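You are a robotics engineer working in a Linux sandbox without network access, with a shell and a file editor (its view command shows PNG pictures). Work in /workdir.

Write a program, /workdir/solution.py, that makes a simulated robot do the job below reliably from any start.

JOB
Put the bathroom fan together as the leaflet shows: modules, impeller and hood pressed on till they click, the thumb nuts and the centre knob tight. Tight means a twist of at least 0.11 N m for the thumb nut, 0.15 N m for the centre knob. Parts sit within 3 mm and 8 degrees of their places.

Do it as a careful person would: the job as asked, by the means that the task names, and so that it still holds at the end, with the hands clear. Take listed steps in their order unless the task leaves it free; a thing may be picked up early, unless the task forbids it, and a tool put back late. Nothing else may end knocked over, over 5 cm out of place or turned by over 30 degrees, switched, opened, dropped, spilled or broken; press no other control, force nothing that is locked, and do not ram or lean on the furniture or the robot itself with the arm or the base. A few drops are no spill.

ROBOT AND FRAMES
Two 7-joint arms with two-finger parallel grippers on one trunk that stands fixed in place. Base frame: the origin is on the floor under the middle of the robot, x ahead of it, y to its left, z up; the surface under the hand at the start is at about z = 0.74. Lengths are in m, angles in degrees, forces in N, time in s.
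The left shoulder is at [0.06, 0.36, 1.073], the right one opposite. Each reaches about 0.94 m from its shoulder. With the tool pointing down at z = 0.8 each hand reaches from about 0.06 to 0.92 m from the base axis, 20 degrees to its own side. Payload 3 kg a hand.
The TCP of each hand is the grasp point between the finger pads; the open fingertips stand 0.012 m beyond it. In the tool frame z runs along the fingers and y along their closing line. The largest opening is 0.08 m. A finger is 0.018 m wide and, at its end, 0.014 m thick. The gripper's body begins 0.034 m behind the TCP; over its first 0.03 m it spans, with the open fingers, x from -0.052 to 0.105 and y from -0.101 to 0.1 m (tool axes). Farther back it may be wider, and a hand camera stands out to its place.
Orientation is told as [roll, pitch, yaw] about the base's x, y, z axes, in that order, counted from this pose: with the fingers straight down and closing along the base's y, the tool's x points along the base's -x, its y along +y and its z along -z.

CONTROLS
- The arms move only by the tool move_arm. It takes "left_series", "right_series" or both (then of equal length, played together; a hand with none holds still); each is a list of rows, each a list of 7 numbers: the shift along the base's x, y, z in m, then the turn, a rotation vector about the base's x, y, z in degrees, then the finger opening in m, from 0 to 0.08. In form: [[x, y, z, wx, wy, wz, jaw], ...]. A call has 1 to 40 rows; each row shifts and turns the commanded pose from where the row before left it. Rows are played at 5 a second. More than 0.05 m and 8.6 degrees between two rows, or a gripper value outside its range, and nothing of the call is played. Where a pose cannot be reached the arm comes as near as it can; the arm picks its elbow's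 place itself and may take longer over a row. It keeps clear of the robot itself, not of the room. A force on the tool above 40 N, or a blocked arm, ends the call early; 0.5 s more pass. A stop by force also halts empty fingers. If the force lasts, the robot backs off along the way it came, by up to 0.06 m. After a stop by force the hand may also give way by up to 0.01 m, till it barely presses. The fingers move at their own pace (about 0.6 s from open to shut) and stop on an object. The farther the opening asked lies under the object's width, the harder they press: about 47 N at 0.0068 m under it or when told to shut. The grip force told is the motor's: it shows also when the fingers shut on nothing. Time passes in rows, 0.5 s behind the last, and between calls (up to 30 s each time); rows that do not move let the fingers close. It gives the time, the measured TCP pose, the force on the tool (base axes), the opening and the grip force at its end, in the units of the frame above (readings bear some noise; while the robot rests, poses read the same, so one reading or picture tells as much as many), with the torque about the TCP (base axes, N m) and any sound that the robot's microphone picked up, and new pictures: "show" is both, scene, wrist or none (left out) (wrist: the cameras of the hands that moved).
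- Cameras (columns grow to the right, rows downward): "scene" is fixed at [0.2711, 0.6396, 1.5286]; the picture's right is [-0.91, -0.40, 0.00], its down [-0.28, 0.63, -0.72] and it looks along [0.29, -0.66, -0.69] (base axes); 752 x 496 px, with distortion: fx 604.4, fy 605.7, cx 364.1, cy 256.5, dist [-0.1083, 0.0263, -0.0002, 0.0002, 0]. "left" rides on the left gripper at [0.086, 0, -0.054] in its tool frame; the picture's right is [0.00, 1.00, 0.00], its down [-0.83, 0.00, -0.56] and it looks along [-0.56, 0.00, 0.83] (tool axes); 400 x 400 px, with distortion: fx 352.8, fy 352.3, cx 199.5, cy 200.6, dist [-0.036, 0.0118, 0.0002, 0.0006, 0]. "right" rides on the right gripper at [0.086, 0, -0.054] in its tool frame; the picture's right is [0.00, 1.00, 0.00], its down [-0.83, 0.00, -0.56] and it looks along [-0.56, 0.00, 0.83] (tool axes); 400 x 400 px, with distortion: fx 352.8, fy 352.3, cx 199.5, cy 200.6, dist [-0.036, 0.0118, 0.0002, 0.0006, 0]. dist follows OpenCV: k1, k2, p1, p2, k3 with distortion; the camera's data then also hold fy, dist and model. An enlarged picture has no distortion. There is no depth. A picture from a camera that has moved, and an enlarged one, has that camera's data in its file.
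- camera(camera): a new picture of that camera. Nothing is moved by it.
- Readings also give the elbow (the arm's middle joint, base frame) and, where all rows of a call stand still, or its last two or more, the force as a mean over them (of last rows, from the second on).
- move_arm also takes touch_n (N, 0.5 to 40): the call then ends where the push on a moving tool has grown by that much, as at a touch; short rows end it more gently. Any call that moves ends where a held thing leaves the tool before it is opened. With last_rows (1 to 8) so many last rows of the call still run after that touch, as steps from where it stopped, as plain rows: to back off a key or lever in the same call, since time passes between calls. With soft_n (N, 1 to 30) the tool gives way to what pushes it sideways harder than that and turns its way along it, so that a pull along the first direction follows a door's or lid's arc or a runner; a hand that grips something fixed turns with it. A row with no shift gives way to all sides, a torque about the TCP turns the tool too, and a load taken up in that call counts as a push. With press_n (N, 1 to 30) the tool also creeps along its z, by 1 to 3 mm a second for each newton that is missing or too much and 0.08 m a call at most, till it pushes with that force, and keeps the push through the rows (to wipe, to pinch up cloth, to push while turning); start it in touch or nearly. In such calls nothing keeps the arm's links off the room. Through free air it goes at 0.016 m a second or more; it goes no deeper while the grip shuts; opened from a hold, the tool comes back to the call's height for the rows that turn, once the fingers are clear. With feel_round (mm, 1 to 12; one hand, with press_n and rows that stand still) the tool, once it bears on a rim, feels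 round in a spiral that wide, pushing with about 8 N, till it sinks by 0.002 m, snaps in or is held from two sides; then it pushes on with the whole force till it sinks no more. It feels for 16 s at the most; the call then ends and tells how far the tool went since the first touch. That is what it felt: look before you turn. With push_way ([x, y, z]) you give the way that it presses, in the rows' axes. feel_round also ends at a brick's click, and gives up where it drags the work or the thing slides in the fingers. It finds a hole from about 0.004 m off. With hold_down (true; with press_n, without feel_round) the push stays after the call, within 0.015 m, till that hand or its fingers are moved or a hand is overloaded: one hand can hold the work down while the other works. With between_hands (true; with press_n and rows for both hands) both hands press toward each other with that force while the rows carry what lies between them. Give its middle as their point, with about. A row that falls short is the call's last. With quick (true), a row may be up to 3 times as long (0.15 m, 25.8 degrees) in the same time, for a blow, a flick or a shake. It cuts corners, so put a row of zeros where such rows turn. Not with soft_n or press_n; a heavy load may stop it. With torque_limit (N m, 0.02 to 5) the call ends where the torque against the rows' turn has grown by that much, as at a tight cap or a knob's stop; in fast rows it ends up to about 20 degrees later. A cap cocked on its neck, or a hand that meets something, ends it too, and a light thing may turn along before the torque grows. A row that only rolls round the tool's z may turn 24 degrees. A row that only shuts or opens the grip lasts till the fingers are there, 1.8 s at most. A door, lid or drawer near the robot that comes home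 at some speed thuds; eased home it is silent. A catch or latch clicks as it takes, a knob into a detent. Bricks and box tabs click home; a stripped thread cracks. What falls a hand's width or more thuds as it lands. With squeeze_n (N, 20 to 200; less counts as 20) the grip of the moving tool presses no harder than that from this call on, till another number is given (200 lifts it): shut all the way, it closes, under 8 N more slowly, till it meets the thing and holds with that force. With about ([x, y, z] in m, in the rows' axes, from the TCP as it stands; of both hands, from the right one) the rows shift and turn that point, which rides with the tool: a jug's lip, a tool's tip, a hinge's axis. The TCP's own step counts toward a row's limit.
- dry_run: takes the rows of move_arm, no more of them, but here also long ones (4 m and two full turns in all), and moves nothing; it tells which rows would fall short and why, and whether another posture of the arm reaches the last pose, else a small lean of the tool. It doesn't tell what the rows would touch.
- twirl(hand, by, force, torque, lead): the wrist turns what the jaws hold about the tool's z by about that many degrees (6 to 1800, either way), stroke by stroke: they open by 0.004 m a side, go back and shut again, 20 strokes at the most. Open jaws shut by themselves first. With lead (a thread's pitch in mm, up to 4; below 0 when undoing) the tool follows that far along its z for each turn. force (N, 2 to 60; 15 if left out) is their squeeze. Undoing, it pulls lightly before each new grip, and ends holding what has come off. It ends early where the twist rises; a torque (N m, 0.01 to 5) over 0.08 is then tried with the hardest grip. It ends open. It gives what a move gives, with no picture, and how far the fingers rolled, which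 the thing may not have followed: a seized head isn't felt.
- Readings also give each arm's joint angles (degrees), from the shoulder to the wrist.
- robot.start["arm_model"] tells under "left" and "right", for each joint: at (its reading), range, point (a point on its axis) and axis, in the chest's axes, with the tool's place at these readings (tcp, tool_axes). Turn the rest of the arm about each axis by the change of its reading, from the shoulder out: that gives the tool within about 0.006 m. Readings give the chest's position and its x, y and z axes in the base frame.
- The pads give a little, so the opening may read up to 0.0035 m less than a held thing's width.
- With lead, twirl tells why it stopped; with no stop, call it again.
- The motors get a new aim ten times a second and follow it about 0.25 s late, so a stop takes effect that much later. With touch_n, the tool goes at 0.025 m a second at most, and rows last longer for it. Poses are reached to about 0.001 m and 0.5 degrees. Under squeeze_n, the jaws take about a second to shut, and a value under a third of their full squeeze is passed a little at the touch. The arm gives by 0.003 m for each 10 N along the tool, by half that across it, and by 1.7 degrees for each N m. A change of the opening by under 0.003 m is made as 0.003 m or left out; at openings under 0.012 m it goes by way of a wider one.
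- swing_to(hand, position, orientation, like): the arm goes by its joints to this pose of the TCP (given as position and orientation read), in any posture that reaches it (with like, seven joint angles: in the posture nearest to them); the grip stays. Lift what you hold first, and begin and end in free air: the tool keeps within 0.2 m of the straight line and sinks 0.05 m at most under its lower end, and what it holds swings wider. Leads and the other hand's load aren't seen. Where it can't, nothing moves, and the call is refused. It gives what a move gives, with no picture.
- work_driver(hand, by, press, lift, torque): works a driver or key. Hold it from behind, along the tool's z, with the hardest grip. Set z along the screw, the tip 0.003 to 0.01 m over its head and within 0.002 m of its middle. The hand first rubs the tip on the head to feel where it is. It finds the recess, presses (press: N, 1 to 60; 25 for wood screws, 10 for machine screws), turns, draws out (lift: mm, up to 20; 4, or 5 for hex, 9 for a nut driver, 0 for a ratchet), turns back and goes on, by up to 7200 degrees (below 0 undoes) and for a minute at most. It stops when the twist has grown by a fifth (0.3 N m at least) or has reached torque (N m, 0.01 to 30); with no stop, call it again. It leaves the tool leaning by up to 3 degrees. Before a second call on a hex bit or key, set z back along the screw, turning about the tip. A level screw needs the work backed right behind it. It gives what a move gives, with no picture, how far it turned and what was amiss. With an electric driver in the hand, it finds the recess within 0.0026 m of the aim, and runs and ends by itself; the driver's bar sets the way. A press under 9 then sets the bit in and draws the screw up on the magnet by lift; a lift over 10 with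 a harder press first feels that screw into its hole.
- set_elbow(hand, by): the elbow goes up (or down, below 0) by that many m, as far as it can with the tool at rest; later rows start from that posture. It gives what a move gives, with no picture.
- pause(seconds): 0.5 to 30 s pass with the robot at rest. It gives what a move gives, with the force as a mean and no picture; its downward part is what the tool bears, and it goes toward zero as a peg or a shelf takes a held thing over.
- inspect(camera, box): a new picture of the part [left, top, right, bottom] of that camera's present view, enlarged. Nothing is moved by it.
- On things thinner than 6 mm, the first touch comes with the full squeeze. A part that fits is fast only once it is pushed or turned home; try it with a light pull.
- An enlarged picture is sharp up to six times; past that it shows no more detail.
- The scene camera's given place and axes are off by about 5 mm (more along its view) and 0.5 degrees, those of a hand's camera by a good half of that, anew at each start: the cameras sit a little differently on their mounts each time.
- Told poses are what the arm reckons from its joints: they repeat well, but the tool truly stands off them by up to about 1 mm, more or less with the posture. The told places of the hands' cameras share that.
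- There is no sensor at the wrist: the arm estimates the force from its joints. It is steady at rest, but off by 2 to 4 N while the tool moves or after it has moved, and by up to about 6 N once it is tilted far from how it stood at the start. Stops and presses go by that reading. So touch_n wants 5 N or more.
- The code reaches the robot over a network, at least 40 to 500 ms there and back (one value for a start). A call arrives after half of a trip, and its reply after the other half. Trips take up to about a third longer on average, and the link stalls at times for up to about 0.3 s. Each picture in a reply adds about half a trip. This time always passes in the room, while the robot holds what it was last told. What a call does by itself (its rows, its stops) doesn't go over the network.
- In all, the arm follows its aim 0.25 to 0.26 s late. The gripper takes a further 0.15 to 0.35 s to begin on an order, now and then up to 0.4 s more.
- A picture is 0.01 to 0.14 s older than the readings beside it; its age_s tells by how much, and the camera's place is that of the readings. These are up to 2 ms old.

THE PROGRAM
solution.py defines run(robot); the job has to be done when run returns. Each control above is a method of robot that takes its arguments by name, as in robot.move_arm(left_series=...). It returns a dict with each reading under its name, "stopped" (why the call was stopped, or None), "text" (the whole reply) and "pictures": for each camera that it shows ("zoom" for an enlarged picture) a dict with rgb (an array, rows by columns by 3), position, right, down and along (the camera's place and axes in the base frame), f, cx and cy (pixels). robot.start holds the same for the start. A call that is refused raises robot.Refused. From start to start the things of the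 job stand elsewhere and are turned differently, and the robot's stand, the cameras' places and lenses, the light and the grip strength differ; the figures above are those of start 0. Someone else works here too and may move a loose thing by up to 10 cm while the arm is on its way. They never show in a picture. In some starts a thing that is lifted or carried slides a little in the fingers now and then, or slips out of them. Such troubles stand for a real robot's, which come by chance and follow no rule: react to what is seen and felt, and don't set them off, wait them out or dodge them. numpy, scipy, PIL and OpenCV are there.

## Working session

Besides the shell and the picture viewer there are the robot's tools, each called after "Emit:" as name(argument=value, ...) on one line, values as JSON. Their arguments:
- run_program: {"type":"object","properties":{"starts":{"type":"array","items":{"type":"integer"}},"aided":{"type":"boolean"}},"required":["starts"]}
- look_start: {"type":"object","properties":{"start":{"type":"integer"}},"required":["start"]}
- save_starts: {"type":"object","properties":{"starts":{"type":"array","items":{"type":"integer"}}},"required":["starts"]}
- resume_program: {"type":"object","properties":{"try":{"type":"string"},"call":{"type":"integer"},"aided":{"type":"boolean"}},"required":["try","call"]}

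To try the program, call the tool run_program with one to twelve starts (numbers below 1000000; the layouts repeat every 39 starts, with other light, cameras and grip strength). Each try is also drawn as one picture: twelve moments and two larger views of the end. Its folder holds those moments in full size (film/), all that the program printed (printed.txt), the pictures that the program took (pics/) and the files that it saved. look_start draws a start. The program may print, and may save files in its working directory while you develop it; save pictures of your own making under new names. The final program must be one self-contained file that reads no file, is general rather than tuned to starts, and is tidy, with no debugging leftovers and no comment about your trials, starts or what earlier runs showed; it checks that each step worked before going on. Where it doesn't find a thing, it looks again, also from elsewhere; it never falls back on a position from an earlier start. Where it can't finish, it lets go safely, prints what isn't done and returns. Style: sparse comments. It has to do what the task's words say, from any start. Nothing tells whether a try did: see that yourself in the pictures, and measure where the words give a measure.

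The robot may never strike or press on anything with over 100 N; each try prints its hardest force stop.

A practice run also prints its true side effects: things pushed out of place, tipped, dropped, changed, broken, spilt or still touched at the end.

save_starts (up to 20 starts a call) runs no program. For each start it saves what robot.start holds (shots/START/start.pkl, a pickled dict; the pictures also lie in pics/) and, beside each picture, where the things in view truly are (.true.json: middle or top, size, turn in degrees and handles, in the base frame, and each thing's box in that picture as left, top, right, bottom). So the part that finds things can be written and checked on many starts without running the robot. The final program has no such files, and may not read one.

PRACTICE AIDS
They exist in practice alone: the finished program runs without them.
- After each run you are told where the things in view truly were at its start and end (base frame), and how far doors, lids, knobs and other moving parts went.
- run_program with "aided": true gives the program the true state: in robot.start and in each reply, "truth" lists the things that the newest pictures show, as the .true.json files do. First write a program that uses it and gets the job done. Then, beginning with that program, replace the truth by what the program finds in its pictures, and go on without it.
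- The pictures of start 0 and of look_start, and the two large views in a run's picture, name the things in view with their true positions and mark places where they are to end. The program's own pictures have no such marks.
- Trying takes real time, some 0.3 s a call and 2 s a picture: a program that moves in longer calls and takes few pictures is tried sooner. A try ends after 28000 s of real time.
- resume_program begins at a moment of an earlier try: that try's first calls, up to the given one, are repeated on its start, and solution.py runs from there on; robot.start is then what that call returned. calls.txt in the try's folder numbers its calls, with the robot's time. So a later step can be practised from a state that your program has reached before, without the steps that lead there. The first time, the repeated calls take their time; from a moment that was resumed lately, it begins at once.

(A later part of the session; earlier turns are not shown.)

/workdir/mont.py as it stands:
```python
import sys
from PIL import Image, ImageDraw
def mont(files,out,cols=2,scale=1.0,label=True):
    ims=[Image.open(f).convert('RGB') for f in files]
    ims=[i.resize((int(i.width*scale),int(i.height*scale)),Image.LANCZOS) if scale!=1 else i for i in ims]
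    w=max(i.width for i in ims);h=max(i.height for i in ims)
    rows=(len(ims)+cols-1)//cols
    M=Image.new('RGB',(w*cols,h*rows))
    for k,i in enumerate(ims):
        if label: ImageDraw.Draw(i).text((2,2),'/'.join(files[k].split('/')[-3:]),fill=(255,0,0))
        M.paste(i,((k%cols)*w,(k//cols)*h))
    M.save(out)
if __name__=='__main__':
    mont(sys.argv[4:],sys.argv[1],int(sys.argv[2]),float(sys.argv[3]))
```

```bash
cd /workdir; python3 mont.py tmp/m.png 4 0.75 runs/030_start0/x_0430_see_module.jpg runs/030_start0/x_0433_take_hold_module.jpg runs/030_start6/x_0390_take_hold_module.jpg runs/030_start6/x_0392_see_load_module.jpg runs/030_start6/x_0399_see_module.jpg runs/030_start6/x_0419_check_module.jpg runs/030_start6/x_0359_see_module.jpg runs/030_start6/x_0378_check_module.jpg runs/030_start0/x_0359_see_plate.jpg runs/030_start6/x_0522_check_disc.jpg runs/030_start6/x_0544_check_knob.jpg runs/030_start6/x_0582_check_knob.jpg; python3 - <<'E'
import pickle
s=pickle.load(open('shots/5/start.pkl','rb'))
for k in('left','right'):
    m=s['arm_model'][k]; print(k,{a:b for a,b in m.items() if a!='joints'} if isinstance(m,dict) else m)
    for j in m.get('joints',[]): print(j)
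E
```

```text
left {'at': [17.44, 6.67, 3.66, 112.36, -0.47, 60.97, 21.25], 'range': [[-164.0, 164.0], [-99.0, 99.0], [-164.0, 164.0], [6.0, 174.0], [-164.0, 164.0], [-33.0, 179.0], [-209.0, 119.0]], 'point': [[0.06, 0.36, 0.0], [0.06, 0.36, 0.0], [0.095, 0.349, 0.3139], [0.1715, 0.3195, 0.3043], [0.5218, 0.1835, 0.1902], [0.5218, 0.1835, 0.1902], [0.6038, 0.1515, 0.0832]], 'axis': [[0.0, 0.0, -1.0], [0.2997, 0.954, 0.0], [-0.1109, 0.0348, -0.9932], [0.3596, 0.9331, -0.0074], [-0.8147, 0.3178, 0.4851], [0.3633, 0.9317, -0.0003], [0.0, 0.0003, 1.0]], 'slides': [False, False, False, False, False, False, False], 'tcp': [0.6038, 0.1515, -0.0168], 'tool_axes': [[-1.0, 0.0009, 0.0], [0.0009, 1.0, -0.0003], [0.0, -0.0003, -1.0]]}
right {'at': [-0.45, -6.11, 3.37, 127.47, 0.45, 58.65, 2.72], 'range': [[-164.0, 164.0], [-99.0, 99.0], [-164.0, 164.0], [6.0, 174.0], [-164.0, 164.0], [-33.0, 179.0], [-209.0, 119.0]], 'point': [[0.06, -0.36, 0.0], [0.06, -0.36, 0.0], [0.0263, -0.3597, 0.3142], [0.1083, -0.3555, 0.323], [0.4787, -0.3376, 0.1935], [0.4787, -0.3376, 0.1935], [0.5665, -0.3334, 0.0865]], 'axis': [[0.0, 0.0, 1.0], [0.0079, 1.0, 0.0], [-0.1065, 0.0008, 0.9943], [-0.0506, 0.9987, -0.0063], [0.8529, 0.0399, -0.5206], [-0.0465, 0.9989, 0.0005], [-0.0004, 0.0004, -1.0]], 'slides': [False, False, False, False, False, False, False], 'tcp': [0.5665, -0.3334, -0.0135], 'tool_axes': [[-1.0, 0.0009, 0.0004], [0.0009, 1.0, 0.0004], [-0.0004, 0.0004, -1.0]]}
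```

View /workdir/tmp/m.png

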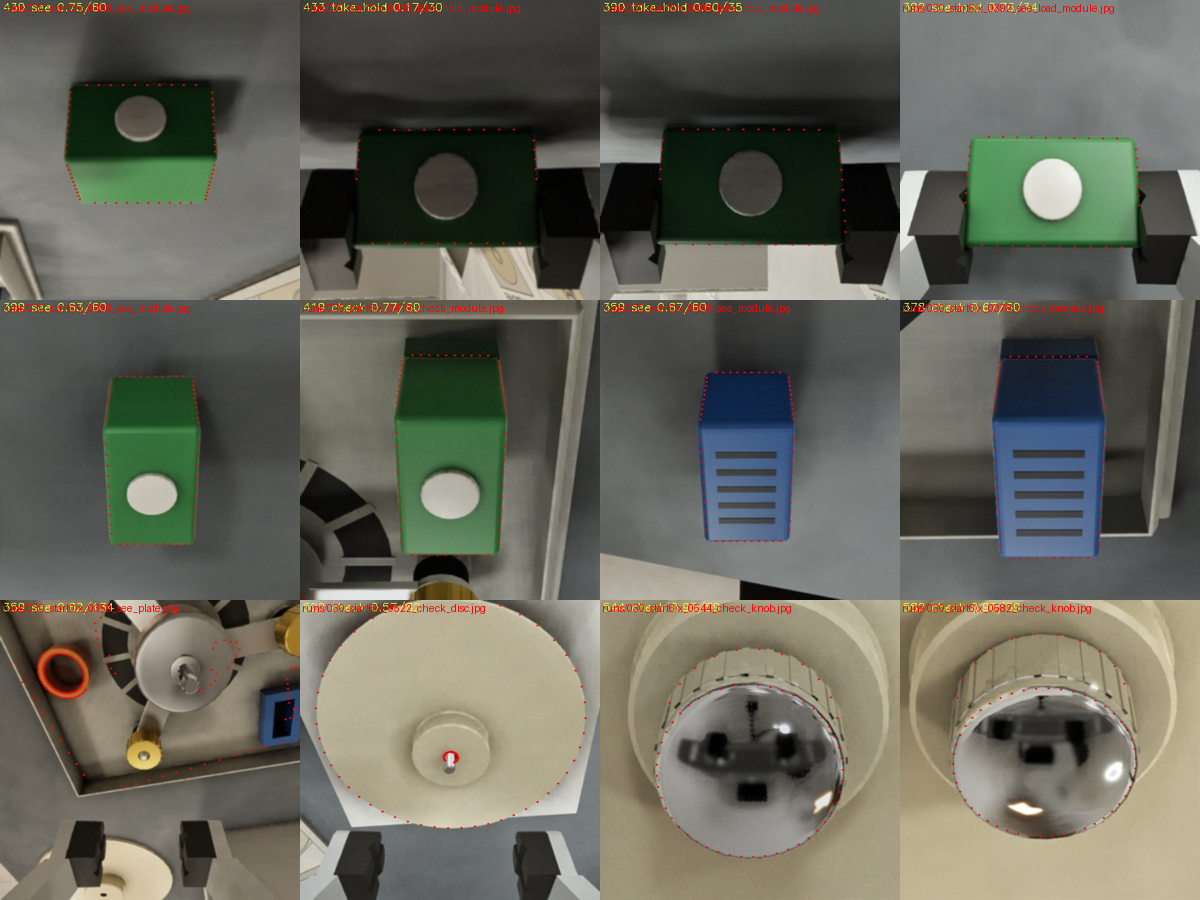

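```bash
cd /workdir && ls dev dev/src runs | head -80 && cat dev/build.sh dev/resume.sh && cat dev/src/10_geom.py dev/src/20_models.py
```

```text
dev:
build.sh
dbg.py
e1.py
e2.py
m1.py
m2.py
m3.py
m4.py
m5.py
m6.py
meas.py
off.py
old
resume.sh
s1.py
s2.py
src
t1.py
t2.py
t3.py
t4.py
t5.py
t6.py
t_common.py
t_phys.py
t_truth5.py
u1.py
x1.py
x_core.py

dev/src:
10_geom.py
20_models.py
30_vision.py
40_arm.py
50_plan.py
60_bench.py
70_job.py

runs:
003_start0
004_start0
005_start0
006_start0
007_start0
008_start0
009_start0
010_start5
011_start5
012_start5
013_start5
014_start5
015_start5
016_start5
017_start5
018_start5
019_start5
020_start5
021_start5
022_start5
023_start5
024_start0
024_start1
024_start10
024_start11
024_start12
024_start2
024_start3
024_start4
024_start6
024_start7
024_start8
024_start9
025_start5
026_start5
027_start5
028_start5
029_start5
030_start0
#!/bin/bash
# usage: build.sh [extra dev files...]
cd /workdir; cat dev/src/*.py > solution.py; for f in "$@"; do cat dev/$f >> solution.py; done; python3 -m py_compile solution.py
#!/bin/bash
# usage: resume.sh run call [extra files]  -> builds a solution that continues from the saved state
cd /workdir; r=$1; c=$2; shift 2; dev/build.sh dbg.py "$@"
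python3 - <<P >> solution.py
import base64,zlib
b=base64.b64encode(zlib.compress(open('runs/$r/state_$c.pkl','rb').read())).decode()
print(f"""
import base64,zlib
def _survey(job):
    _load(job,pickle.loads(zlib.decompress(base64.b64decode('{b}')))); _ST['n']=$c
Job.survey=_survey
_inst=Job.install
Job.install=lambda s,t: None if t.done else _inst(s,t)
""")
P
"""Puts the bathroom fan together.

Lengths are in mm and angles in degrees, in the base frame with z counted from the table top.
Poses are 4 x 4 matrices.
"""
import itertools
import re
from collections import namedtuple
from dataclasses import dataclass

import cv2
import numpy as np
from numpy.linalg import inv, norm
from scipy.spatial import ConvexHull
from scipy.spatial.transform import Rotation

TABLE = np.array([0.0, 0.0, 740.0])
X, Y, Z = np.eye(3)


class Trouble(Exception):
    """A step did not work."""


# ---------------------------------------------------------------- geometry

def shift(x=0.0, y=0.0, z=0.0):
    pose = np.eye(4)
    pose[:3, 3] = x, y, z
    return pose


def turn(x=0.0, y=0.0, z=0.0):
    pose = np.eye(4)
    pose[:3, :3] = cv2.Rodrigues(np.radians([x, y, z]).astype(float))[0]
    return pose


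def flat(x, y, z=0.0, yaw=0.0):
    return shift(x, y, z) @ turn(z=yaw)


DOWN = turn(y=180)


def tool(x, y, z, yaw=0.0, tilt=0.0):
    """A hand pose. A positive tilt lowers the camera's side."""
    return flat(x, y, z, yaw) @ turn(y=-tilt) @ DOWN


def place(pose, points):
    return np.asarray(points, float) @ pose[:3, :3].T + pose[:3, 3]


def place_all(poses, points):
    return points @ poses[:, :3, :3].transpose(0, 2, 1) + poses[:, None, :3, 3]


def spun(pose, angle, centre):
    """A pose turned about the vertical through a point."""
    return flat(*centre[:2], 0, angle) @ shift(*-np.asarray(centre[:2])) @ pose


def level(pose, z):
    return shift(z=z - pose[2, 3]) @ pose


def rotvec(pose):
    return Rotation.from_matrix(pose[:3, :3]).as_rotvec(degrees=True)


def wrap(angle, period=360.0):
    return (angle + period / 2) % period - period / 2


def heading(vector):
    return np.degrees(np.arctan2(vector[..., 1], vector[..., 0]))


def lean(pose):
    return np.degrees(np.arccos(np.clip(pose[..., 2, 2], -1, 1)))


def apart(a, b):
    return norm((a - b)[..., :2], axis=-1)


def excess(value, limit):
    return np.maximum(value - limit, 0)


def spoke(angles):
    a = np.radians(angles)
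    return np.stack([np.cos(a), np.sin(a), 0 * a], -1)


def block(xs, ys, zs):
    return np.array(list(itertools.product(xs, ys, zs)), float)


def lattice(xs, ys, zs, step):
    """Points all over the surface of a block."""
    points = block(*(np.linspace(a, b, int(np.ceil((b - a) / step)) + 1) for a, b in (xs, ys, zs)))
    return points[np.any((points == points.min(0)) | (points == points.max(0)), 1)]


def drum(radius, low, high, at=(0, 0), n=16):
    rim = spoke(np.arange(n) * 360 / n) * radius + (*at[:2], 0)
    return np.vstack([rim + low * Z, rim + high * Z])


class Shape:
    """A body made of convex solids, each given by its corners."""

    def __init__(self, *solids):
        self.solids = solids
        self.faces = [np.unique(ConvexHull(solid).equations.round(4), axis=0) for solid in solids]
        self.corners = np.vstack(solids)
        self.middle = (self.corners.min(0) + self.corners.max(0)) / 2
        self.radius = norm(self.corners - self.middle, axis=1).max()

    def hides(self, pose, points, eye):
        """Which points the body keeps from the eye. Its own skin hides nothing."""
        points, eye = place(inv(pose), points), place(inv(pose), eye)
        hidden = np.zeros(len(points), bool)
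        for faces in self.faces:
            a, b = (p @ faces[:, :3].T + faces[:, 3] + 0.9 for p in (points, eye))
            crossing = a / np.where(a == b, 1, a - b)
            enter = np.where(a > 0, np.where(b > 0, 1, crossing), 0).max(1)
            hidden |= enter < np.where((a <= 0) & (b > 0), crossing, 1).min(1)
        return hidden

# ---------------------------------------------------------------- what the parts look like
# An edge model has one row per sample: point, tangent, outward direction, the normals of the two
# faces that meet there (equal for a marking), and the colour by which inside exceeds outside.

BRIGHT = np.ones(3) / 3
DARK = -BRIGHT
GREEN = np.array([-0.5, 1.0, -0.5])
BLUE = np.array([-0.8, 0.0, 0.8])
WARM = -BLUE
ANY = np.zeros(3)


def samples(points, tangent, out, face, other, colour):
    return np.stack(np.broadcast_arrays(points, tangent, out, face, other, colour), 1).astype(float)


def circle(radius, z, colour, face=None, at=(0, 0), angles=None, inward=False):
    """A marking on a level face or, with face, the outline of a cylinder's end."""
    out = spoke(np.arange(0, 360, 7.5) if angles is None else np.asarray(angles, float))
    points, tangent = out * radius + (*at[:2], z), np.cross(Z, out)
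    if face is None:
        return samples(points, tangent, -out if inward else out, Z, Z, colour)
    return samples(points, tangent, out + face, face, out, colour)


def line(a, b, out, colour, faces=(Z, Z), n=8, margin=0.12):
    a, b = np.array(a, float), np.array(b, float)
    points = a + np.outer(np.linspace(margin, 1 - margin, n), b - a)
    return samples(points, (b - a) / norm(b - a), out, *faces, colour)


def oblong(width, depth, z, colour, face=None, at=(0, 0), n=8, margin=0.12):
    half, rows = np.array([width, depth, 0]) / 2, []
    for out in (X, Y, -X, -Y):
        middle, along = out * half + (*at[:2], z), np.cross(Z, out) * half
        kind = (out, colour, (Z, Z)) if face is None else (out + face, colour, (face, out))
        rows.append(line(middle - along, middle + along, *kind, n, margin))
    return np.vstack(rows)


def cylinder(radius, low, high, colour):
    sides = [line(spoke(a) * radius + low * Z, spoke(a) * radius + high * Z, spoke(a), colour,
                  (spoke(a - 8), spoke(a + 8)), int(3 + (high - low) / 4)) for a in range(0, 360, 15)]
    return np.vstack([circle(radius, high, colour, Z), circle(radius, low, colour, -Z)] + sides)


def cuboid(xs, ys, zs, colour, bevel=0.0):
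    ends, rows = np.array([xs, ys, zs], float), []
    for k, i, j in itertools.product(range(3), (0, 1), (0, 1)):
        u, v = (k + 1) % 3, (k + 2) % 3
        faces = np.eye(3)[u] * (2 * i - 1), np.eye(3)[v] * (2 * j - 1)
        corner = np.eye(3)[u] * ends[u, i] + np.eye(3)[v] * ends[v, j] - bevel * sum(faces)
        a, b = corner + np.outer(ends[k], np.eye(3)[k])
        rows.append(line(a, b, sum(faces), colour, faces, 10))
    return np.vstack(rows)


STUDS = spoke(np.array([90, 210, 330])) * 55
SOCKETS = {"timer module": (-53, 57), "humidity module": (53, 57), "capacitor": (0, -61)}
PITCH = 0.8
TINTS = {"timer module": GREEN, "humidity module": BLUE}


def plate_edges():
    rows = [oblong(163.9, 163.9, 19.9, DARK, n=14), oblong(181.6, 181.6, 0.2, BRIGHT, -Z, n=10),
            circle(13.6, 15.5, WARM, Z, SOCKETS["capacitor"]),
            circle(10.55, 15.5, X, at=SOCKETS["capacitor"], inward=True)]
    for name, tint in TINTS.items():
        rows.append(oblong(25.1, 11, 13.8, DARK, at=SOCKETS[name], n=6, margin=0.2))
        rows.append(oblong(35.7, 21.7, 13.8, tint, Z, SOCKETS[name], 7))
    for a in range(0, 360, 30):
        rows.append(circle(39.8, 4.1, DARK, angles=a + np.linspace(7, 23, 4)))
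        rows.append(circle(25.95, 4.1, DARK, angles=a + np.linspace(8, 22, 3), inward=True))
        for out in (spoke(a + 90), spoke(a - 90)):
            ends = np.outer((26, 40), spoke(a)) + 1.65 * out + 4.8 * Z
            rows.append(line(*ends, out + Z, BRIGHT, (Z, out), 3, 0.25))
    return np.vstack(rows)


def plate_shape():
    walls = [place(turn(z=a), block((82, 84.5), (-84.5, 84.5), (4, 20))) for a in range(0, 360, 90)]
    studs = [drum(radius, 4, top, stud, 8) for stud in STUDS for radius, top in ((7.5, 10), (2.7, 37))]
    sockets = [block((-18, 18), (-11, 11), (4, 14)) + (*SOCKETS[name], 0) for name in TINTS]
    return Shape(block((-91, 91), (-91, 91), (0, 4)), drum(13.6, 4, 15.5, SOCKETS["capacitor"]),
                 *walls, *studs, *sockets)


def motor_edges():
    rows = [circle(20.9, 35.3, ANY, Z), circle(6, 39.4, ANY, angles=range(0, 360, 15))]
    for stud in STUDS:
        a = heading(stud)
        rows.append(circle(3.27, 13.2, DARK, at=stud, angles=range(0, 360, 20)))
        rows.append(circle(9.43, 13.2, BRIGHT, Z, stud, a + np.linspace(-115, 115, 20)))
        rows.append(circle(9.43, 10.5, ANY, -Z, stud, a + np.linspace(-115, 115, 12)))
        for out in (spoke(a + 90), spoke(a - 90)):
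            rows.append(line(*(np.outer((30, 48), spoke(a)) + 7 * out + 13.2 * Z), out + Z, BRIGHT, (Z, out), 6))
    return np.vstack(rows)


def motor_shape():
    arms = [np.vstack([drum(9.4, 10.5, 13.2, stud, 8), drum(5, 10.5, 13.2, n=4)]) for stud in STUDS]
    return Shape(drum(21, 0, 35.3), drum(3, 35, 57.5, n=8), *arms)


def hood_edges():
    out = spoke(np.add.outer(np.arange(0, 360, 45), (12, 22.5, 33)).ravel())
    rows = [oblong(177.7, 177.7, 77.7, BRIGHT, Z, n=24),
            samples(out * 49.6 + 77.8 * Z, np.cross(Z, out), Z - out, Z, -out, BRIGHT)]
    for radius, side in itertools.product((22.2, 29.17, 36.14, 43.1), (out, -out)):
        rows.append(samples(out * radius + side * 1.35 + 78.1 * Z, np.cross(Z, out), Z + side, Z, side, BRIGHT))
    for a, side in itertools.product(range(0, 360, 45), (90, -90)):
        ends = np.outer((25.7, 46.6), spoke(a)) + 1.68 * spoke(a + side) + 78.1 * Z
        rows.append(line(*ends, spoke(a + side) + Z, BRIGHT, (Z, spoke(a + side)), 4, 0))
    return np.vstack(rows)


def module_edges(name):
    return np.vstack([cuboid((-18.05, 18.05), (-11, 11), (8.8, 36), TINTS[name], 0.45),
                      cuboid((-11.9, 11.9), (-4.9, 4.9), (0, 9.1), DARK - TINTS[name] / 2, 0.2)])


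def leaflet_edges():
    foot, top = np.array([-45.0, 0, 0]), np.array([148.0, 0, 265])
    face = (np.cross(top - foot, Y) / norm(top - foot),) * 2
    sides = [line(foot + 210 * out, top + 210 * out, out, BRIGHT, face, 30, 0.02) for out in (Y, -Y)]
    return np.vstack([line(foot - 210 * Y, foot + 210 * Y, foot - top, BRIGHT, face, 30, 0.02), *sides])


def leaflet_shape():
    slope = np.linspace((-45, 0), (148, 265), 7)
    return Shape(*(np.vstack([block([x], (-210, 210), (0, z)) for x, z in pair]) for pair in zip(slope, slope[1:])))


# Tones are logarithms of brightness, red over blue and green over both, relative to the table,
# followed by how much each may vary.
TABLE_TONE = (0, 0, 0, 0.35, 0.05, 0.05)
WHITE = (0.55, 0.07, 0, 0.2, 0.06, 0.05)
SLOTTED = (0.05, 0.07, 0, 0.5, 0.07, 0.05)
STEEL = (0.22, 0.09, 0, 0.25, 0.04, 0.05)
BLACK = (-1.1, 0.05, 0, 0.45, 0.15, 0.1)


@dataclass(eq=False)
class Kind:
    name: str
    shape: Shape
    edges: np.ndarray
    patches: tuple           # the height at which they are seen, then rings: inner and outer radius, tone
    period: int = 0          # the turn after which it is the same again; 0 if round
    count: int = 1
    grip: float = 0.0        # height of the TCP on it
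    widths: tuple = ()       # where it is held, along its x, y and z
    squeeze: float = 40.0
    pinch: float = 0.0       # the opening to close to, for what would be squashed
    rests: tuple = (np.eye(4),)


def module(name, tone):
    shape = Shape(block((-18, 18), (-11, 11), (8.8, 36)), block((-12, 12), (-5, 5), (0, 8.8)))
    rests = np.eye(4), shift(z=11) @ turn(x=90) @ shift(z=-22), shift(z=18) @ turn(y=90) @ shift(z=-22)
    return Kind(name, shape, module_edges(name), (18, (0, 11, tone), (32, 38, TABLE_TONE)), 180,
                grip=33, widths=(36, 22, 36), squeeze=200, rests=rests)


PLATE = Kind("back plate", plate_shape(), plate_edges(),
             (4, (0, 21, WHITE), (29, 37, (-0.2, 0.07, 0, 0.35, 0.07, 0.05)), (44, 70, WHITE),
              (115, 140, TABLE_TONE)), 360)
HOOD = Kind("hood", Shape(block((-89, 89), (-89, 89), (0, 78)), drum(15, 78, 97), drum(3, 97, 122, n=8)),
            hood_edges(), (78, (22, 47, (0.15, 0.07, 0, 0.25, 0.07, 0.05)), (55, 84, WHITE), (130, 160, TABLE_TONE)),
            90, grip=95, widths=(30, 30), squeeze=200)
LEAFLET = Kind("leaflet", leaflet_shape(), leaflet_edges(), (), 360)
DISC = Kind("front disc", Shape(drum(72, 0, 3, n=24), drum(20, 3, 16)),
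            np.vstack([circle(71.6, 3, BRIGHT, Z), circle(71.6, 0, WARM, -Z), circle(3.58, 16, DARK)]),
            (3, (24, 66, (0.53, 0.19, 0.03, 0.2, 0.06, 0.05)), (77, 84, TABLE_TONE)), grip=18, widths=(40, 40))
MAT = Kind("filter mat", Shape(drum(60, 0, 4.2, n=24), drum(24, 4, 15)),
           np.vstack([circle(60, 4.2, DARK, Z), circle(55.9, 4.2, BRIGHT), circle(24, 15, DARK, Z),
                      circle(24, 4.2, DARK, -Z)]),
           (8, (0, 21, BLACK), (30, 50, (0.3, -0.18, 0, 0.2, 0.07, 0.05))), grip=18, widths=(48, 48))
IMPELLER = Kind("impeller", Shape(drum(17, 0, 25.3), drum(48, 0, 14.5)),
                np.vstack([circle(3.37, 24.9, DARK), circle(17, 24.9, ANY, Z)]),
                (16, (0, 38, (-0.12, -0.68, 0.38, 0.35, 0.2, 0.12))), grip=28.5, widths=(34, 34), squeeze=200)
MOTOR = Kind("motor", motor_shape(), motor_edges(), (35, (0, 19, STEEL), (36, 46, TABLE_TONE)), 120,
             grip=28, widths=(42, 42))
TIMER = module("timer module", (-0.08, -0.08, 0.52, 0.35, 0.12, 0.15))
HUMIDITY = module("humidity module", (-0.03, -0.8, 0.02, 0.35, 0.22, 0.1))
CAPACITOR = Kind("capacitor", Shape(drum(10, 0, 34)),
                 np.vstack([cylinder(9.9, 1.3, 32.7, WARM), circle(7, 34.2, DARK)]),
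                 (22, (0, 9, (-0.15, 1.0, 0, 0.4, 0.4, 0.08)), (28, 34, TABLE_TONE)), grip=34, widths=(20, 20, 34))
NUT = Kind("thumb nut", Shape(drum(10, 0, 12)),
           np.vstack([cylinder(10.05, 0.6, 11.3, WARM), circle(2.65, 11.6, DARK, Z)]),
           (9, (0, 8, (-0.06, 0.8, 0.22, 0.4, 0.3, 0.08)), (16, 21, TABLE_TONE)), count=3, grip=14, widths=(20, 20, 12))
BUSH = Kind("rubber bush", Shape(drum(8, 0, 10)), cylinder(7.95, 0.9, 9.1, DARK),
            (6, (0, 6, BLACK), (14, 19, TABLE_TONE)), count=3, grip=13.5, widths=(16, 16, 10),
            pinch=14.3)
KNOB = Kind("centre knob", Shape(drum(13, 0, 14.6)),
            np.vstack([circle(12.5, 14.6, BRIGHT), circle(12.7, 0.3, ANY, -Z, angles=range(0, 360, 15))]),
            (15, (0, 10, STEEL), (19, 24, TABLE_TONE)), grip=16, widths=(26, 26))
LANDMARKS = (PLATE, HOOD, LEAFLET)
KINDS = (*LANDMARKS, DISC, MAT, IMPELLER, TIMER, HUMIDITY, CAPACITOR, NUT, BUSH, MOTOR, KNOB)
```

```bash
cd /workdir && cat dev/src/30_vision.py dev/src/40_arm.py
```

```text
# ---------------------------------------------------------------- measuring in pictures

Fit = namedtuple("Fit", "pose support seen")


class View:
    """An undistorted picture, its camera, and the shapes and poses of what may stand in the way."""

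    def __init__(self, picture, mount, blockers):
        u, _, v = np.linalg.svd(np.array([picture[k] for k in ("right", "down", "along")], float).T)
        self.told = shift(*(np.array(picture["position"]) * 1000 - TABLE))
        self.told[:3, :3] = u @ v
        self.pose = self.told @ mount
        self.f, self.centre = picture["f"], np.array([picture["cx"], picture["cy"]])
        self.image = cv2.GaussianBlur(picture["rgb"].astype(np.float32), (0, 0), 0.8)
        self.size = np.array(self.image.shape[1::-1])
        self.blockers = blockers

    def project(self, points):
        local = (points - self.pose[:3, 3]) @ self.pose[:3, :3]
        return local[..., :2] / np.maximum(local[..., 2:], 1.0) * self.f + self.centre

    def scale(self, point):
        return self.f / norm(point - self.pose[:3, 3])

    def shows(self, pixels):
        return np.all((pixels > 3) & (pixels < self.size - 4), -1)

    def uncovered(self):
        mask = np.ones(self.image.shape[:2], np.float32)
        for shape, pose in self.blockers:
            for solid in shape.solids:
                pixels = np.clip(self.project(place(pose, solid)), -9000, 9000)
                cv2.fillConvexPoly(mask, cv2.convexHull(pixels.round().astype(np.int32)), 0)
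        return cv2.erode(mask, np.ones((3, 3)))


def sample(image, pixels):
    pixels = pixels.astype(np.float32)
    return cv2.remap(image, pixels[..., 0], pixels[..., 1], cv2.INTER_LINEAR, borderMode=cv2.BORDER_REPLICATE)


def candidates(view, kind, most):
    """Places where the picture has a kind's colours, the likeliest first."""
    free = view.uncovered()
    tones = np.log(view.image + 12) @ np.array([BRIGHT, (1, 0, -1), GREEN], np.float32).T
    half = len(free) // 2
    far = tones[half:][free[half:] > 0]
    if not len(far):
        return []
    low, high = np.percentile(far[:, 0], (10, 45))
    tones -= np.median(far[(far[:, 0] >= low) & (far[:, 0] <= high)], 0)
    z, *rings = kind.patches
    grid = np.stack(np.meshgrid(np.arange(260, 1160, 2), np.arange(-800, 800, 2), [z]), -1)[:, :, 0]
    pixels = view.project(grid)
    shown, score = sample(free, pixels) * view.shows(pixels), 1.0
    for inner, outer, tone in rings:
        like = np.exp(-0.5 * np.sum(((tones - tone[:3]) / tone[3:]) ** 2, 2)).astype(np.float32)
        steps = np.arange(-(outer // 2), outer // 2 + 1) * 2
        distance = np.hypot(*np.meshgrid(steps, steps))
        ring = ((distance >= inner) & (distance <= outer)).astype(np.float32)
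        seen, alike = (cv2.filter2D(part, -1, ring / ring.sum()) for part in (shown, shown * sample(like, pixels)))
        score = score * np.maximum(alike, 0) / np.maximum(seen, 0.4 if tone is TABLE_TONE else 0.85)
    score, found = score ** (1 / len(rings)), []
    while len(found) < most and score.max() > 0.3:
        found.append(grid.reshape(-1, 3)[score.argmax()] * (1, 1, 0))
        score[norm((grid - found[-1])[..., :2], axis=2) < kind.shape.radius + 4] = 0
    return found


def visible(view, kind, pose):
    """The model's samples that the camera sees, with their pixels and outward normals there."""
    eye, points = view.pose[:3, 3], place(pose, kind.edges[:, 0])
    tangent, out, face, other = np.moveaxis(kind.edges[:, 1:5] @ pose[:3, :3].T, 1, 0)
    sight = (points - eye) / norm(points - eye, axis=1, keepdims=True)
    a, b = np.sum(sight * face, 1), np.sum(sight * other, 1)
    pixels = view.project(points)
    keep = np.where(np.all(face == other, 1), a < -0.1, a * b < 0) & view.shows(pixels)
    for shape, at in [(kind.shape, pose), *view.blockers]:
        near = keep & (norm(np.cross(sight, place(at, shape.middle) - eye), axis=1) < shape.radius)
        if near.any():
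            keep[near] = ~shape.hides(at, points[near], eye)
    along = view.project(points + 0.1 * tangent) - pixels
    normals = along[:, ::-1] * (1, -1) / (norm(along, axis=1, keepdims=True) + 1e-9)
    normals *= np.sign(np.sum(normals * (view.project(points + 0.1 * out) - pixels), 1))[:, None]
    return kind.edges[keep], pixels[keep], normals[keep]


def contrast(step, colours):
    """Strength of a colour step (samples x trials x rgb) in the sense that each sample expects."""
    signed = np.einsum("nsk,nk->ns", step, colours)
    return np.where(colours.any(1)[:, None], signed, norm(step, axis=2) / 2)


def match(view, kind, pose, window):
    """Looks across each visible sample for its edge. Gives model points, pixels found, normals, count."""
    edges, pixels, normals = visible(view, kind, pose)
    if not len(edges):
        return np.zeros((0, 3)), np.zeros((0, 2)), np.zeros((0, 2)), 0
    steps = np.arange(-window - 1, window + 1.01, 0.5)
    track = pixels[:, None] + normals[:, None] * steps[:, None]
    aside = normals[:, None, ::-1] * (1.5, -1.5)
    profile = sum(sample(view.image, track + k * aside) for k in (-1, 0, 1)) / 3
    strength = contrast(profile[:, :-2] - profile[:, 2:], edges[:, 5])
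    best = np.argmax(strength[:, 1:-1], 1) + 1
    a, b, c = (strength[np.arange(len(best)), best + k] for k in (-1, 0, 1))
    offset = steps[best + 1] + 0.25 * np.clip((a - c) / np.minimum(a - 2 * b + c, -1e-6), -2, 2)
    good = (b > 2.0) & (b >= a) & (b >= c)
    return edges[good, 0], (pixels + normals * offset[:, None])[good], normals[good], len(edges)


def nudge(step):
    return shift(*step[:3]) @ turn(*step[3:])


def adjust(misses, start, spread, width):
    """Robust Gauss-Newton on misses(x), with x held near zero by its expected spread."""
    x, free = start.copy(), np.flatnonzero(spread)
    for _ in range(3):
        miss = misses(x)
        slope = np.stack([(misses(x + 0.01 * np.eye(len(x))[k]) - miss) / 0.01 for k in free], 1)
        weight = 0.3 / (1 + (miss / width) ** 2) / width ** 2
        prior = 1 / spread[free] ** 2
        x[free] -= np.linalg.solve(slope.T @ (slope * weight[:, None]) + np.diag(prior),
                                   slope.T @ (weight * miss) + prior * x[free])
    return x


def fit(view, kind, pose, spread, reach=2.0, frame=None):
    """Refines a pose that is within reach mm. spread: how far it may shift and turn in frame's axes."""
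    middle = place(pose, kind.shape.middle)
    frame = shift(*middle) if frame is None else frame
    spread, x, rest, scale = np.array(spread, float), np.zeros(6), inv(frame) @ pose, view.scale(middle)

    def moved(x):
        return frame @ nudge(x) @ rest

    def misses(x):
        return np.sum((view.project(place(moved(x), points)) - pixels) * normals, 1)

    for window in np.geomspace(max(3.0, reach * scale), max(2.5, 0.4 * scale), 5):
        points, pixels, normals, seen = match(view, kind, moved(x), window)
        x = adjust(misses, x, spread, max(0.6, window / 4))
    return Fit(moved(x), np.sum(np.abs(misses(x)) < max(1.0, 0.25 * scale)) / max(seen, 1), seen)


def snap(view, kind, poses, reach):
    """The best of some poses, each tried at level shifts of up to reach mm."""
    scale = view.scale(poses[0][:3, 3])
    blur = max(1.0, reach * scale / 12)
    image = cv2.GaussianBlur(view.image, (0, 0), blur * 0.7)
    grid = np.arange(-reach, reach + 0.01, blur / scale)
    offsets = np.stack(np.meshgrid(grid, grid, [0.0]), -1).reshape(-1, 3)
    best = (-np.inf, poses[0])
    for pose in poses:
        shown, _, normals = visible(view, kind, pose)
        if len(shown) < 8:
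            continue
        shown, normals = shown[::1 + len(shown) // 120], normals[::1 + len(shown) // 120, None]
        pixels = view.project(place(pose, shown[:, 0])[:, None] + offsets)
        step = sample(image, pixels - normals * blur) - sample(image, pixels + normals * blur)
        score = (np.tanh(contrast(step, shown[:, 5]) / 20) * view.shows(pixels)).sum(0) / (len(shown) + 8)
        if score.max() > best[0]:
            best = (score.max(), shift(*offsets[score.argmax()]) @ pose)
    return best[1]


def settle(view, kind, poses, reach):
    """Finds a thing that rests at its known height, within reach mm of one of some poses."""
    pose = snap(view, kind, poses, reach)
    if reach > 25:
        pose = snap(view, kind, [spun(pose, a, pose[:3, 3]) for a in range(-6, 7, 2)], reach / 6)
    return fit(view, kind, pose, (5, 5, 0.05, 0, 0, 3 if kind.period or lean(pose) > 45 else 0), 2 + reach / 40)


def calibrate(views, kind, pose, mount):
    """The camera's true seat on its mount, from several views of one thing that stands on the table."""
    spread = np.array([3, 3, 3, 0.3, 0.3, 0.3] + [9, 9, 0, 0, 0, 9] + [0.25, 0.25, 0.25] * len(views), float)
    x = np.concatenate([mount[:3, 3], rotvec(mount), np.zeros(len(spread) - 6)])
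    own = [fit(view, kind, snap(view, kind, [pose], 12), (5, 5, 5, 0.5, 0.5, 2), 3.0).pose for view in views]
    found = [match(view, kind, at, 2.5) for view, at in zip(views, own)]

    def misses(x):
        rows = []
        for view, (points, pixels, normals, _), error in zip(views, found, x[12:].reshape(-1, 3)):
            view.pose = shift(*error) @ view.told @ nudge(x[:6])
            rows.append(np.sum((view.project(place(pose @ nudge(x[6:12]), points)) - pixels) * normals, 1))
        return np.concatenate(rows)

    for width in (8.0, 2.0, 0.6):
        x = adjust(misses, x, spread, width)
    return nudge(x[:6]), pose @ nudge(x[6:12]), np.median(np.abs(misses(x)))

# ---------------------------------------------------------------- one arm

CAMERA = np.array([[0, -0.828, -0.5607, 86], [1, 0, 0, 0], [0, -0.5607, 0.828, -54], [0, 0, 0, 1]])
STRETCH = 712.0     # the farthest that the wrist gets from the shoulder
SWING = 150.0       # how far the hand turns either way from the middle of its range
FINGER = lattice((-9.5, 9.5), (-1, 16), (-10, 12), 4.5), lattice((-12, 12), (3, 27), (-35, -10), 8)
BODY = np.vstack([lattice((-22, 22), (-104, 104), (-50, -35), 10), lattice((-32, 32), (-104, 104), (-105, -50), 12),
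                  lattice((-54, -30), (-45, 45), (-82, -46), 10), lattice((-45, 45), (-45, 45), (-200, -105), 18),
                  place(CAMERA, lattice((-24, 24), (-13, 13), (-26, 0), 9))])


def fingers(gap):
    return [(solid + Y * gap / 2) * (1, side, 1) for solid in FINGER for side in (1, -1)]


class Arm:
    def __init__(self, robot, side):
        self.robot, self.side = robot, side
        self.sign = 1 if side == "left" else -1
        self.shoulder = np.array([60.0, 360 * self.sign, 333])
        self.lens = robot.start["pictures"].get(side) or robot.camera(camera=side)["pictures"][side]
        self.mount = np.eye(4)
        self.heard = ""
        self.load, self.hold, self.bias, self.width = None, None, None, 0.0
        self.take(robot.start)
        self.aim, self.jaw = self.pose, 80.0

    def take(self, reply):
        self.pose = shift(*(np.array(reply[self.side + "_position"]) * 1000 - TABLE))
        self.pose[:3, :3] = Rotation.from_euler("xyz", reply[self.side + "_orientation"], degrees=True).as_matrix()
        self.pose = self.pose @ DOWN
        self.gap = reply[self.side + "_finger_gap"] * 1000
        self.force = np.array(reply[self.side + "_wrist_force"])
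        self.stop = reply["stopped"] or ("out of reach" if "out of reach" in reply["text"] else None)
        self.heard += " ".join(row for row in reply["text"].split("\n") if "heard" in row)
        if self.load:
            self.load.pose = self.pose @ self.hold

    @property
    def at(self):
        return self.pose[:3, 3]

    @property
    def level_frame(self):
        """A level frame at the TCP with y along the fingers' closing line."""
        return flat(*self.at, heading(self.pose[:3, 1]) - 90)

    def middle_yaw(self, poses):
        return heading(poses[..., :3, 3] - self.shoulder) - 45 * self.sign

    def yaw(self, poses):
        """The turn about the vertical, counted so that the wrist never passes through its stop."""
        upright, middle = poses @ DOWN, self.middle_yaw(poses)
        angle = np.arctan2(upright[..., 1, 0] - upright[..., 0, 1], upright[..., 0, 0] + upright[..., 1, 1])
        return middle + wrap(np.degrees(angle) - middle)

    def wrist(self, poses):
        axis = poses[..., :3, 2]
        flange = poses[..., :3, 3] - 207 * axis
        out = flange - self.shoulder
        out -= np.sum(out * axis, -1, keepdims=True) * axis
        return flange - 88 * out / norm(out, axis=-1, keepdims=True)

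    def stretch(self, poses):
        return norm(self.wrist(poses) - self.shoulder, axis=-1)

    def drawn_in(self, pose):
        """The pose, or one nearer to the shoulder if it is out of reach."""
        return shift(*spoke(heading(self.shoulder - pose[:3, 3])) * 1.15 * excess(self.stretch(pose), STRETCH)) @ pose

    def between(self, a, b, pace=45.0):
        """Poses from a to b, a row apart."""
        a, b = (np.r_[p[:3, 3], self.yaw(p), rotvec(turn(z=-self.yaw(p)) @ p @ DOWN)] for p in (a, b))
        n = int(np.ceil(max(1, norm((b - a)[:3]) / pace, norm((b - a)[3:]) / 8)))
        return [flat(*v[:4]) @ turn(*v[4:]) @ DOWN for v in np.linspace(a, b, n + 1)[1:]]

    def play(self, poses, **options):
        """Moves through poses. Tells whether the last one was reached without a stop."""
        rows = [np.r_[(b - a)[:3, 3] / 1000, rotvec(b @ inv(a)), self.jaw / 1000].round(7).tolist()
                for a, b in zip([self.aim, *poses], poses)]
        for first in range(0, len(rows), 40):
            self.take(self.robot.move_arm(**{self.side + "_series": rows[first:first + 40]}, **options))
            if self.stop:
                self.aim = self.pose
                return False
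        self.aim = poses[-1]
        return True

    def go(self, *goals, pace=45.0, **options):
        """Moves through free air."""
        legs = [self.between(a, b, pace) for a, b in zip([self.aim, *goals], goals)]
        if not self.play(sum(legs, []), **options):
            raise Trouble(f"the {self.side} hand was stopped: {self.stop}")
        # The readings scatter about the commanded pose, so half the difference is taken for drift.
        self.aim = self.aim @ nudge(np.r_[(inv(self.aim) @ self.pose)[:3, 3], rotvec(inv(self.aim) @ self.pose)] / 2)

    def feel(self, goal, force=7.0):
        """Moves until it touches something. Tells whether it did."""
        return not self.play(self.between(self.aim, goal), touch_n=force)

    def roll(self, angle, pace, **options):
        """Turns the upright hand about its own axis."""
        steps = np.linspace(0, angle, int(abs(angle) / pace + 0.999) + 1)[1:]
        return not len(steps) or self.play([self.aim @ turn(z=-step) for step in steps], **options)

    def grip(self, opening, **options):
        self.jaw = opening
        self.play([self.aim], **options)

    def twirl(self, angle, torque):
        """Screws what is between the fingers down. Gives the angle turned and whether the torque was reached."""
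        reply = self.robot.twirl(hand=self.side, by=angle, torque=torque, lead=PITCH)
        self.take(reply)
        self.aim, self.jaw = self.pose, self.gap
        rolled = re.search(r"fingers rolled: (-?[\d.]+)", reply["text"])
        return float(rolled[1]) if rolled else 0.0, "twist" in (self.stop or "")

    def picture(self, point=None, radius=None):
        """The whole picture, or an enlargement about a point."""
        size = np.array(self.lens["rgb"].shape[1::-1])
        box = np.r_[0, 0, size]
        if point is not None:
            local = place(inv(self.pose @ CAMERA @ self.mount), point)
            local[2] = max(local[2], 1.0)
            half = np.clip(self.lens["f"] * radius / local[2], 34, size.min() / 2)
            middle = local[:2] / local[2] * self.lens["f"] + (self.lens["cx"], self.lens["cy"])
            middle = np.clip(middle, half, size - half)
            box = np.r_[middle - half, middle + half]
        return self.robot.inspect(camera=self.side, box=box.round().astype(int).tolist())["pictures"]["zoom"]
```

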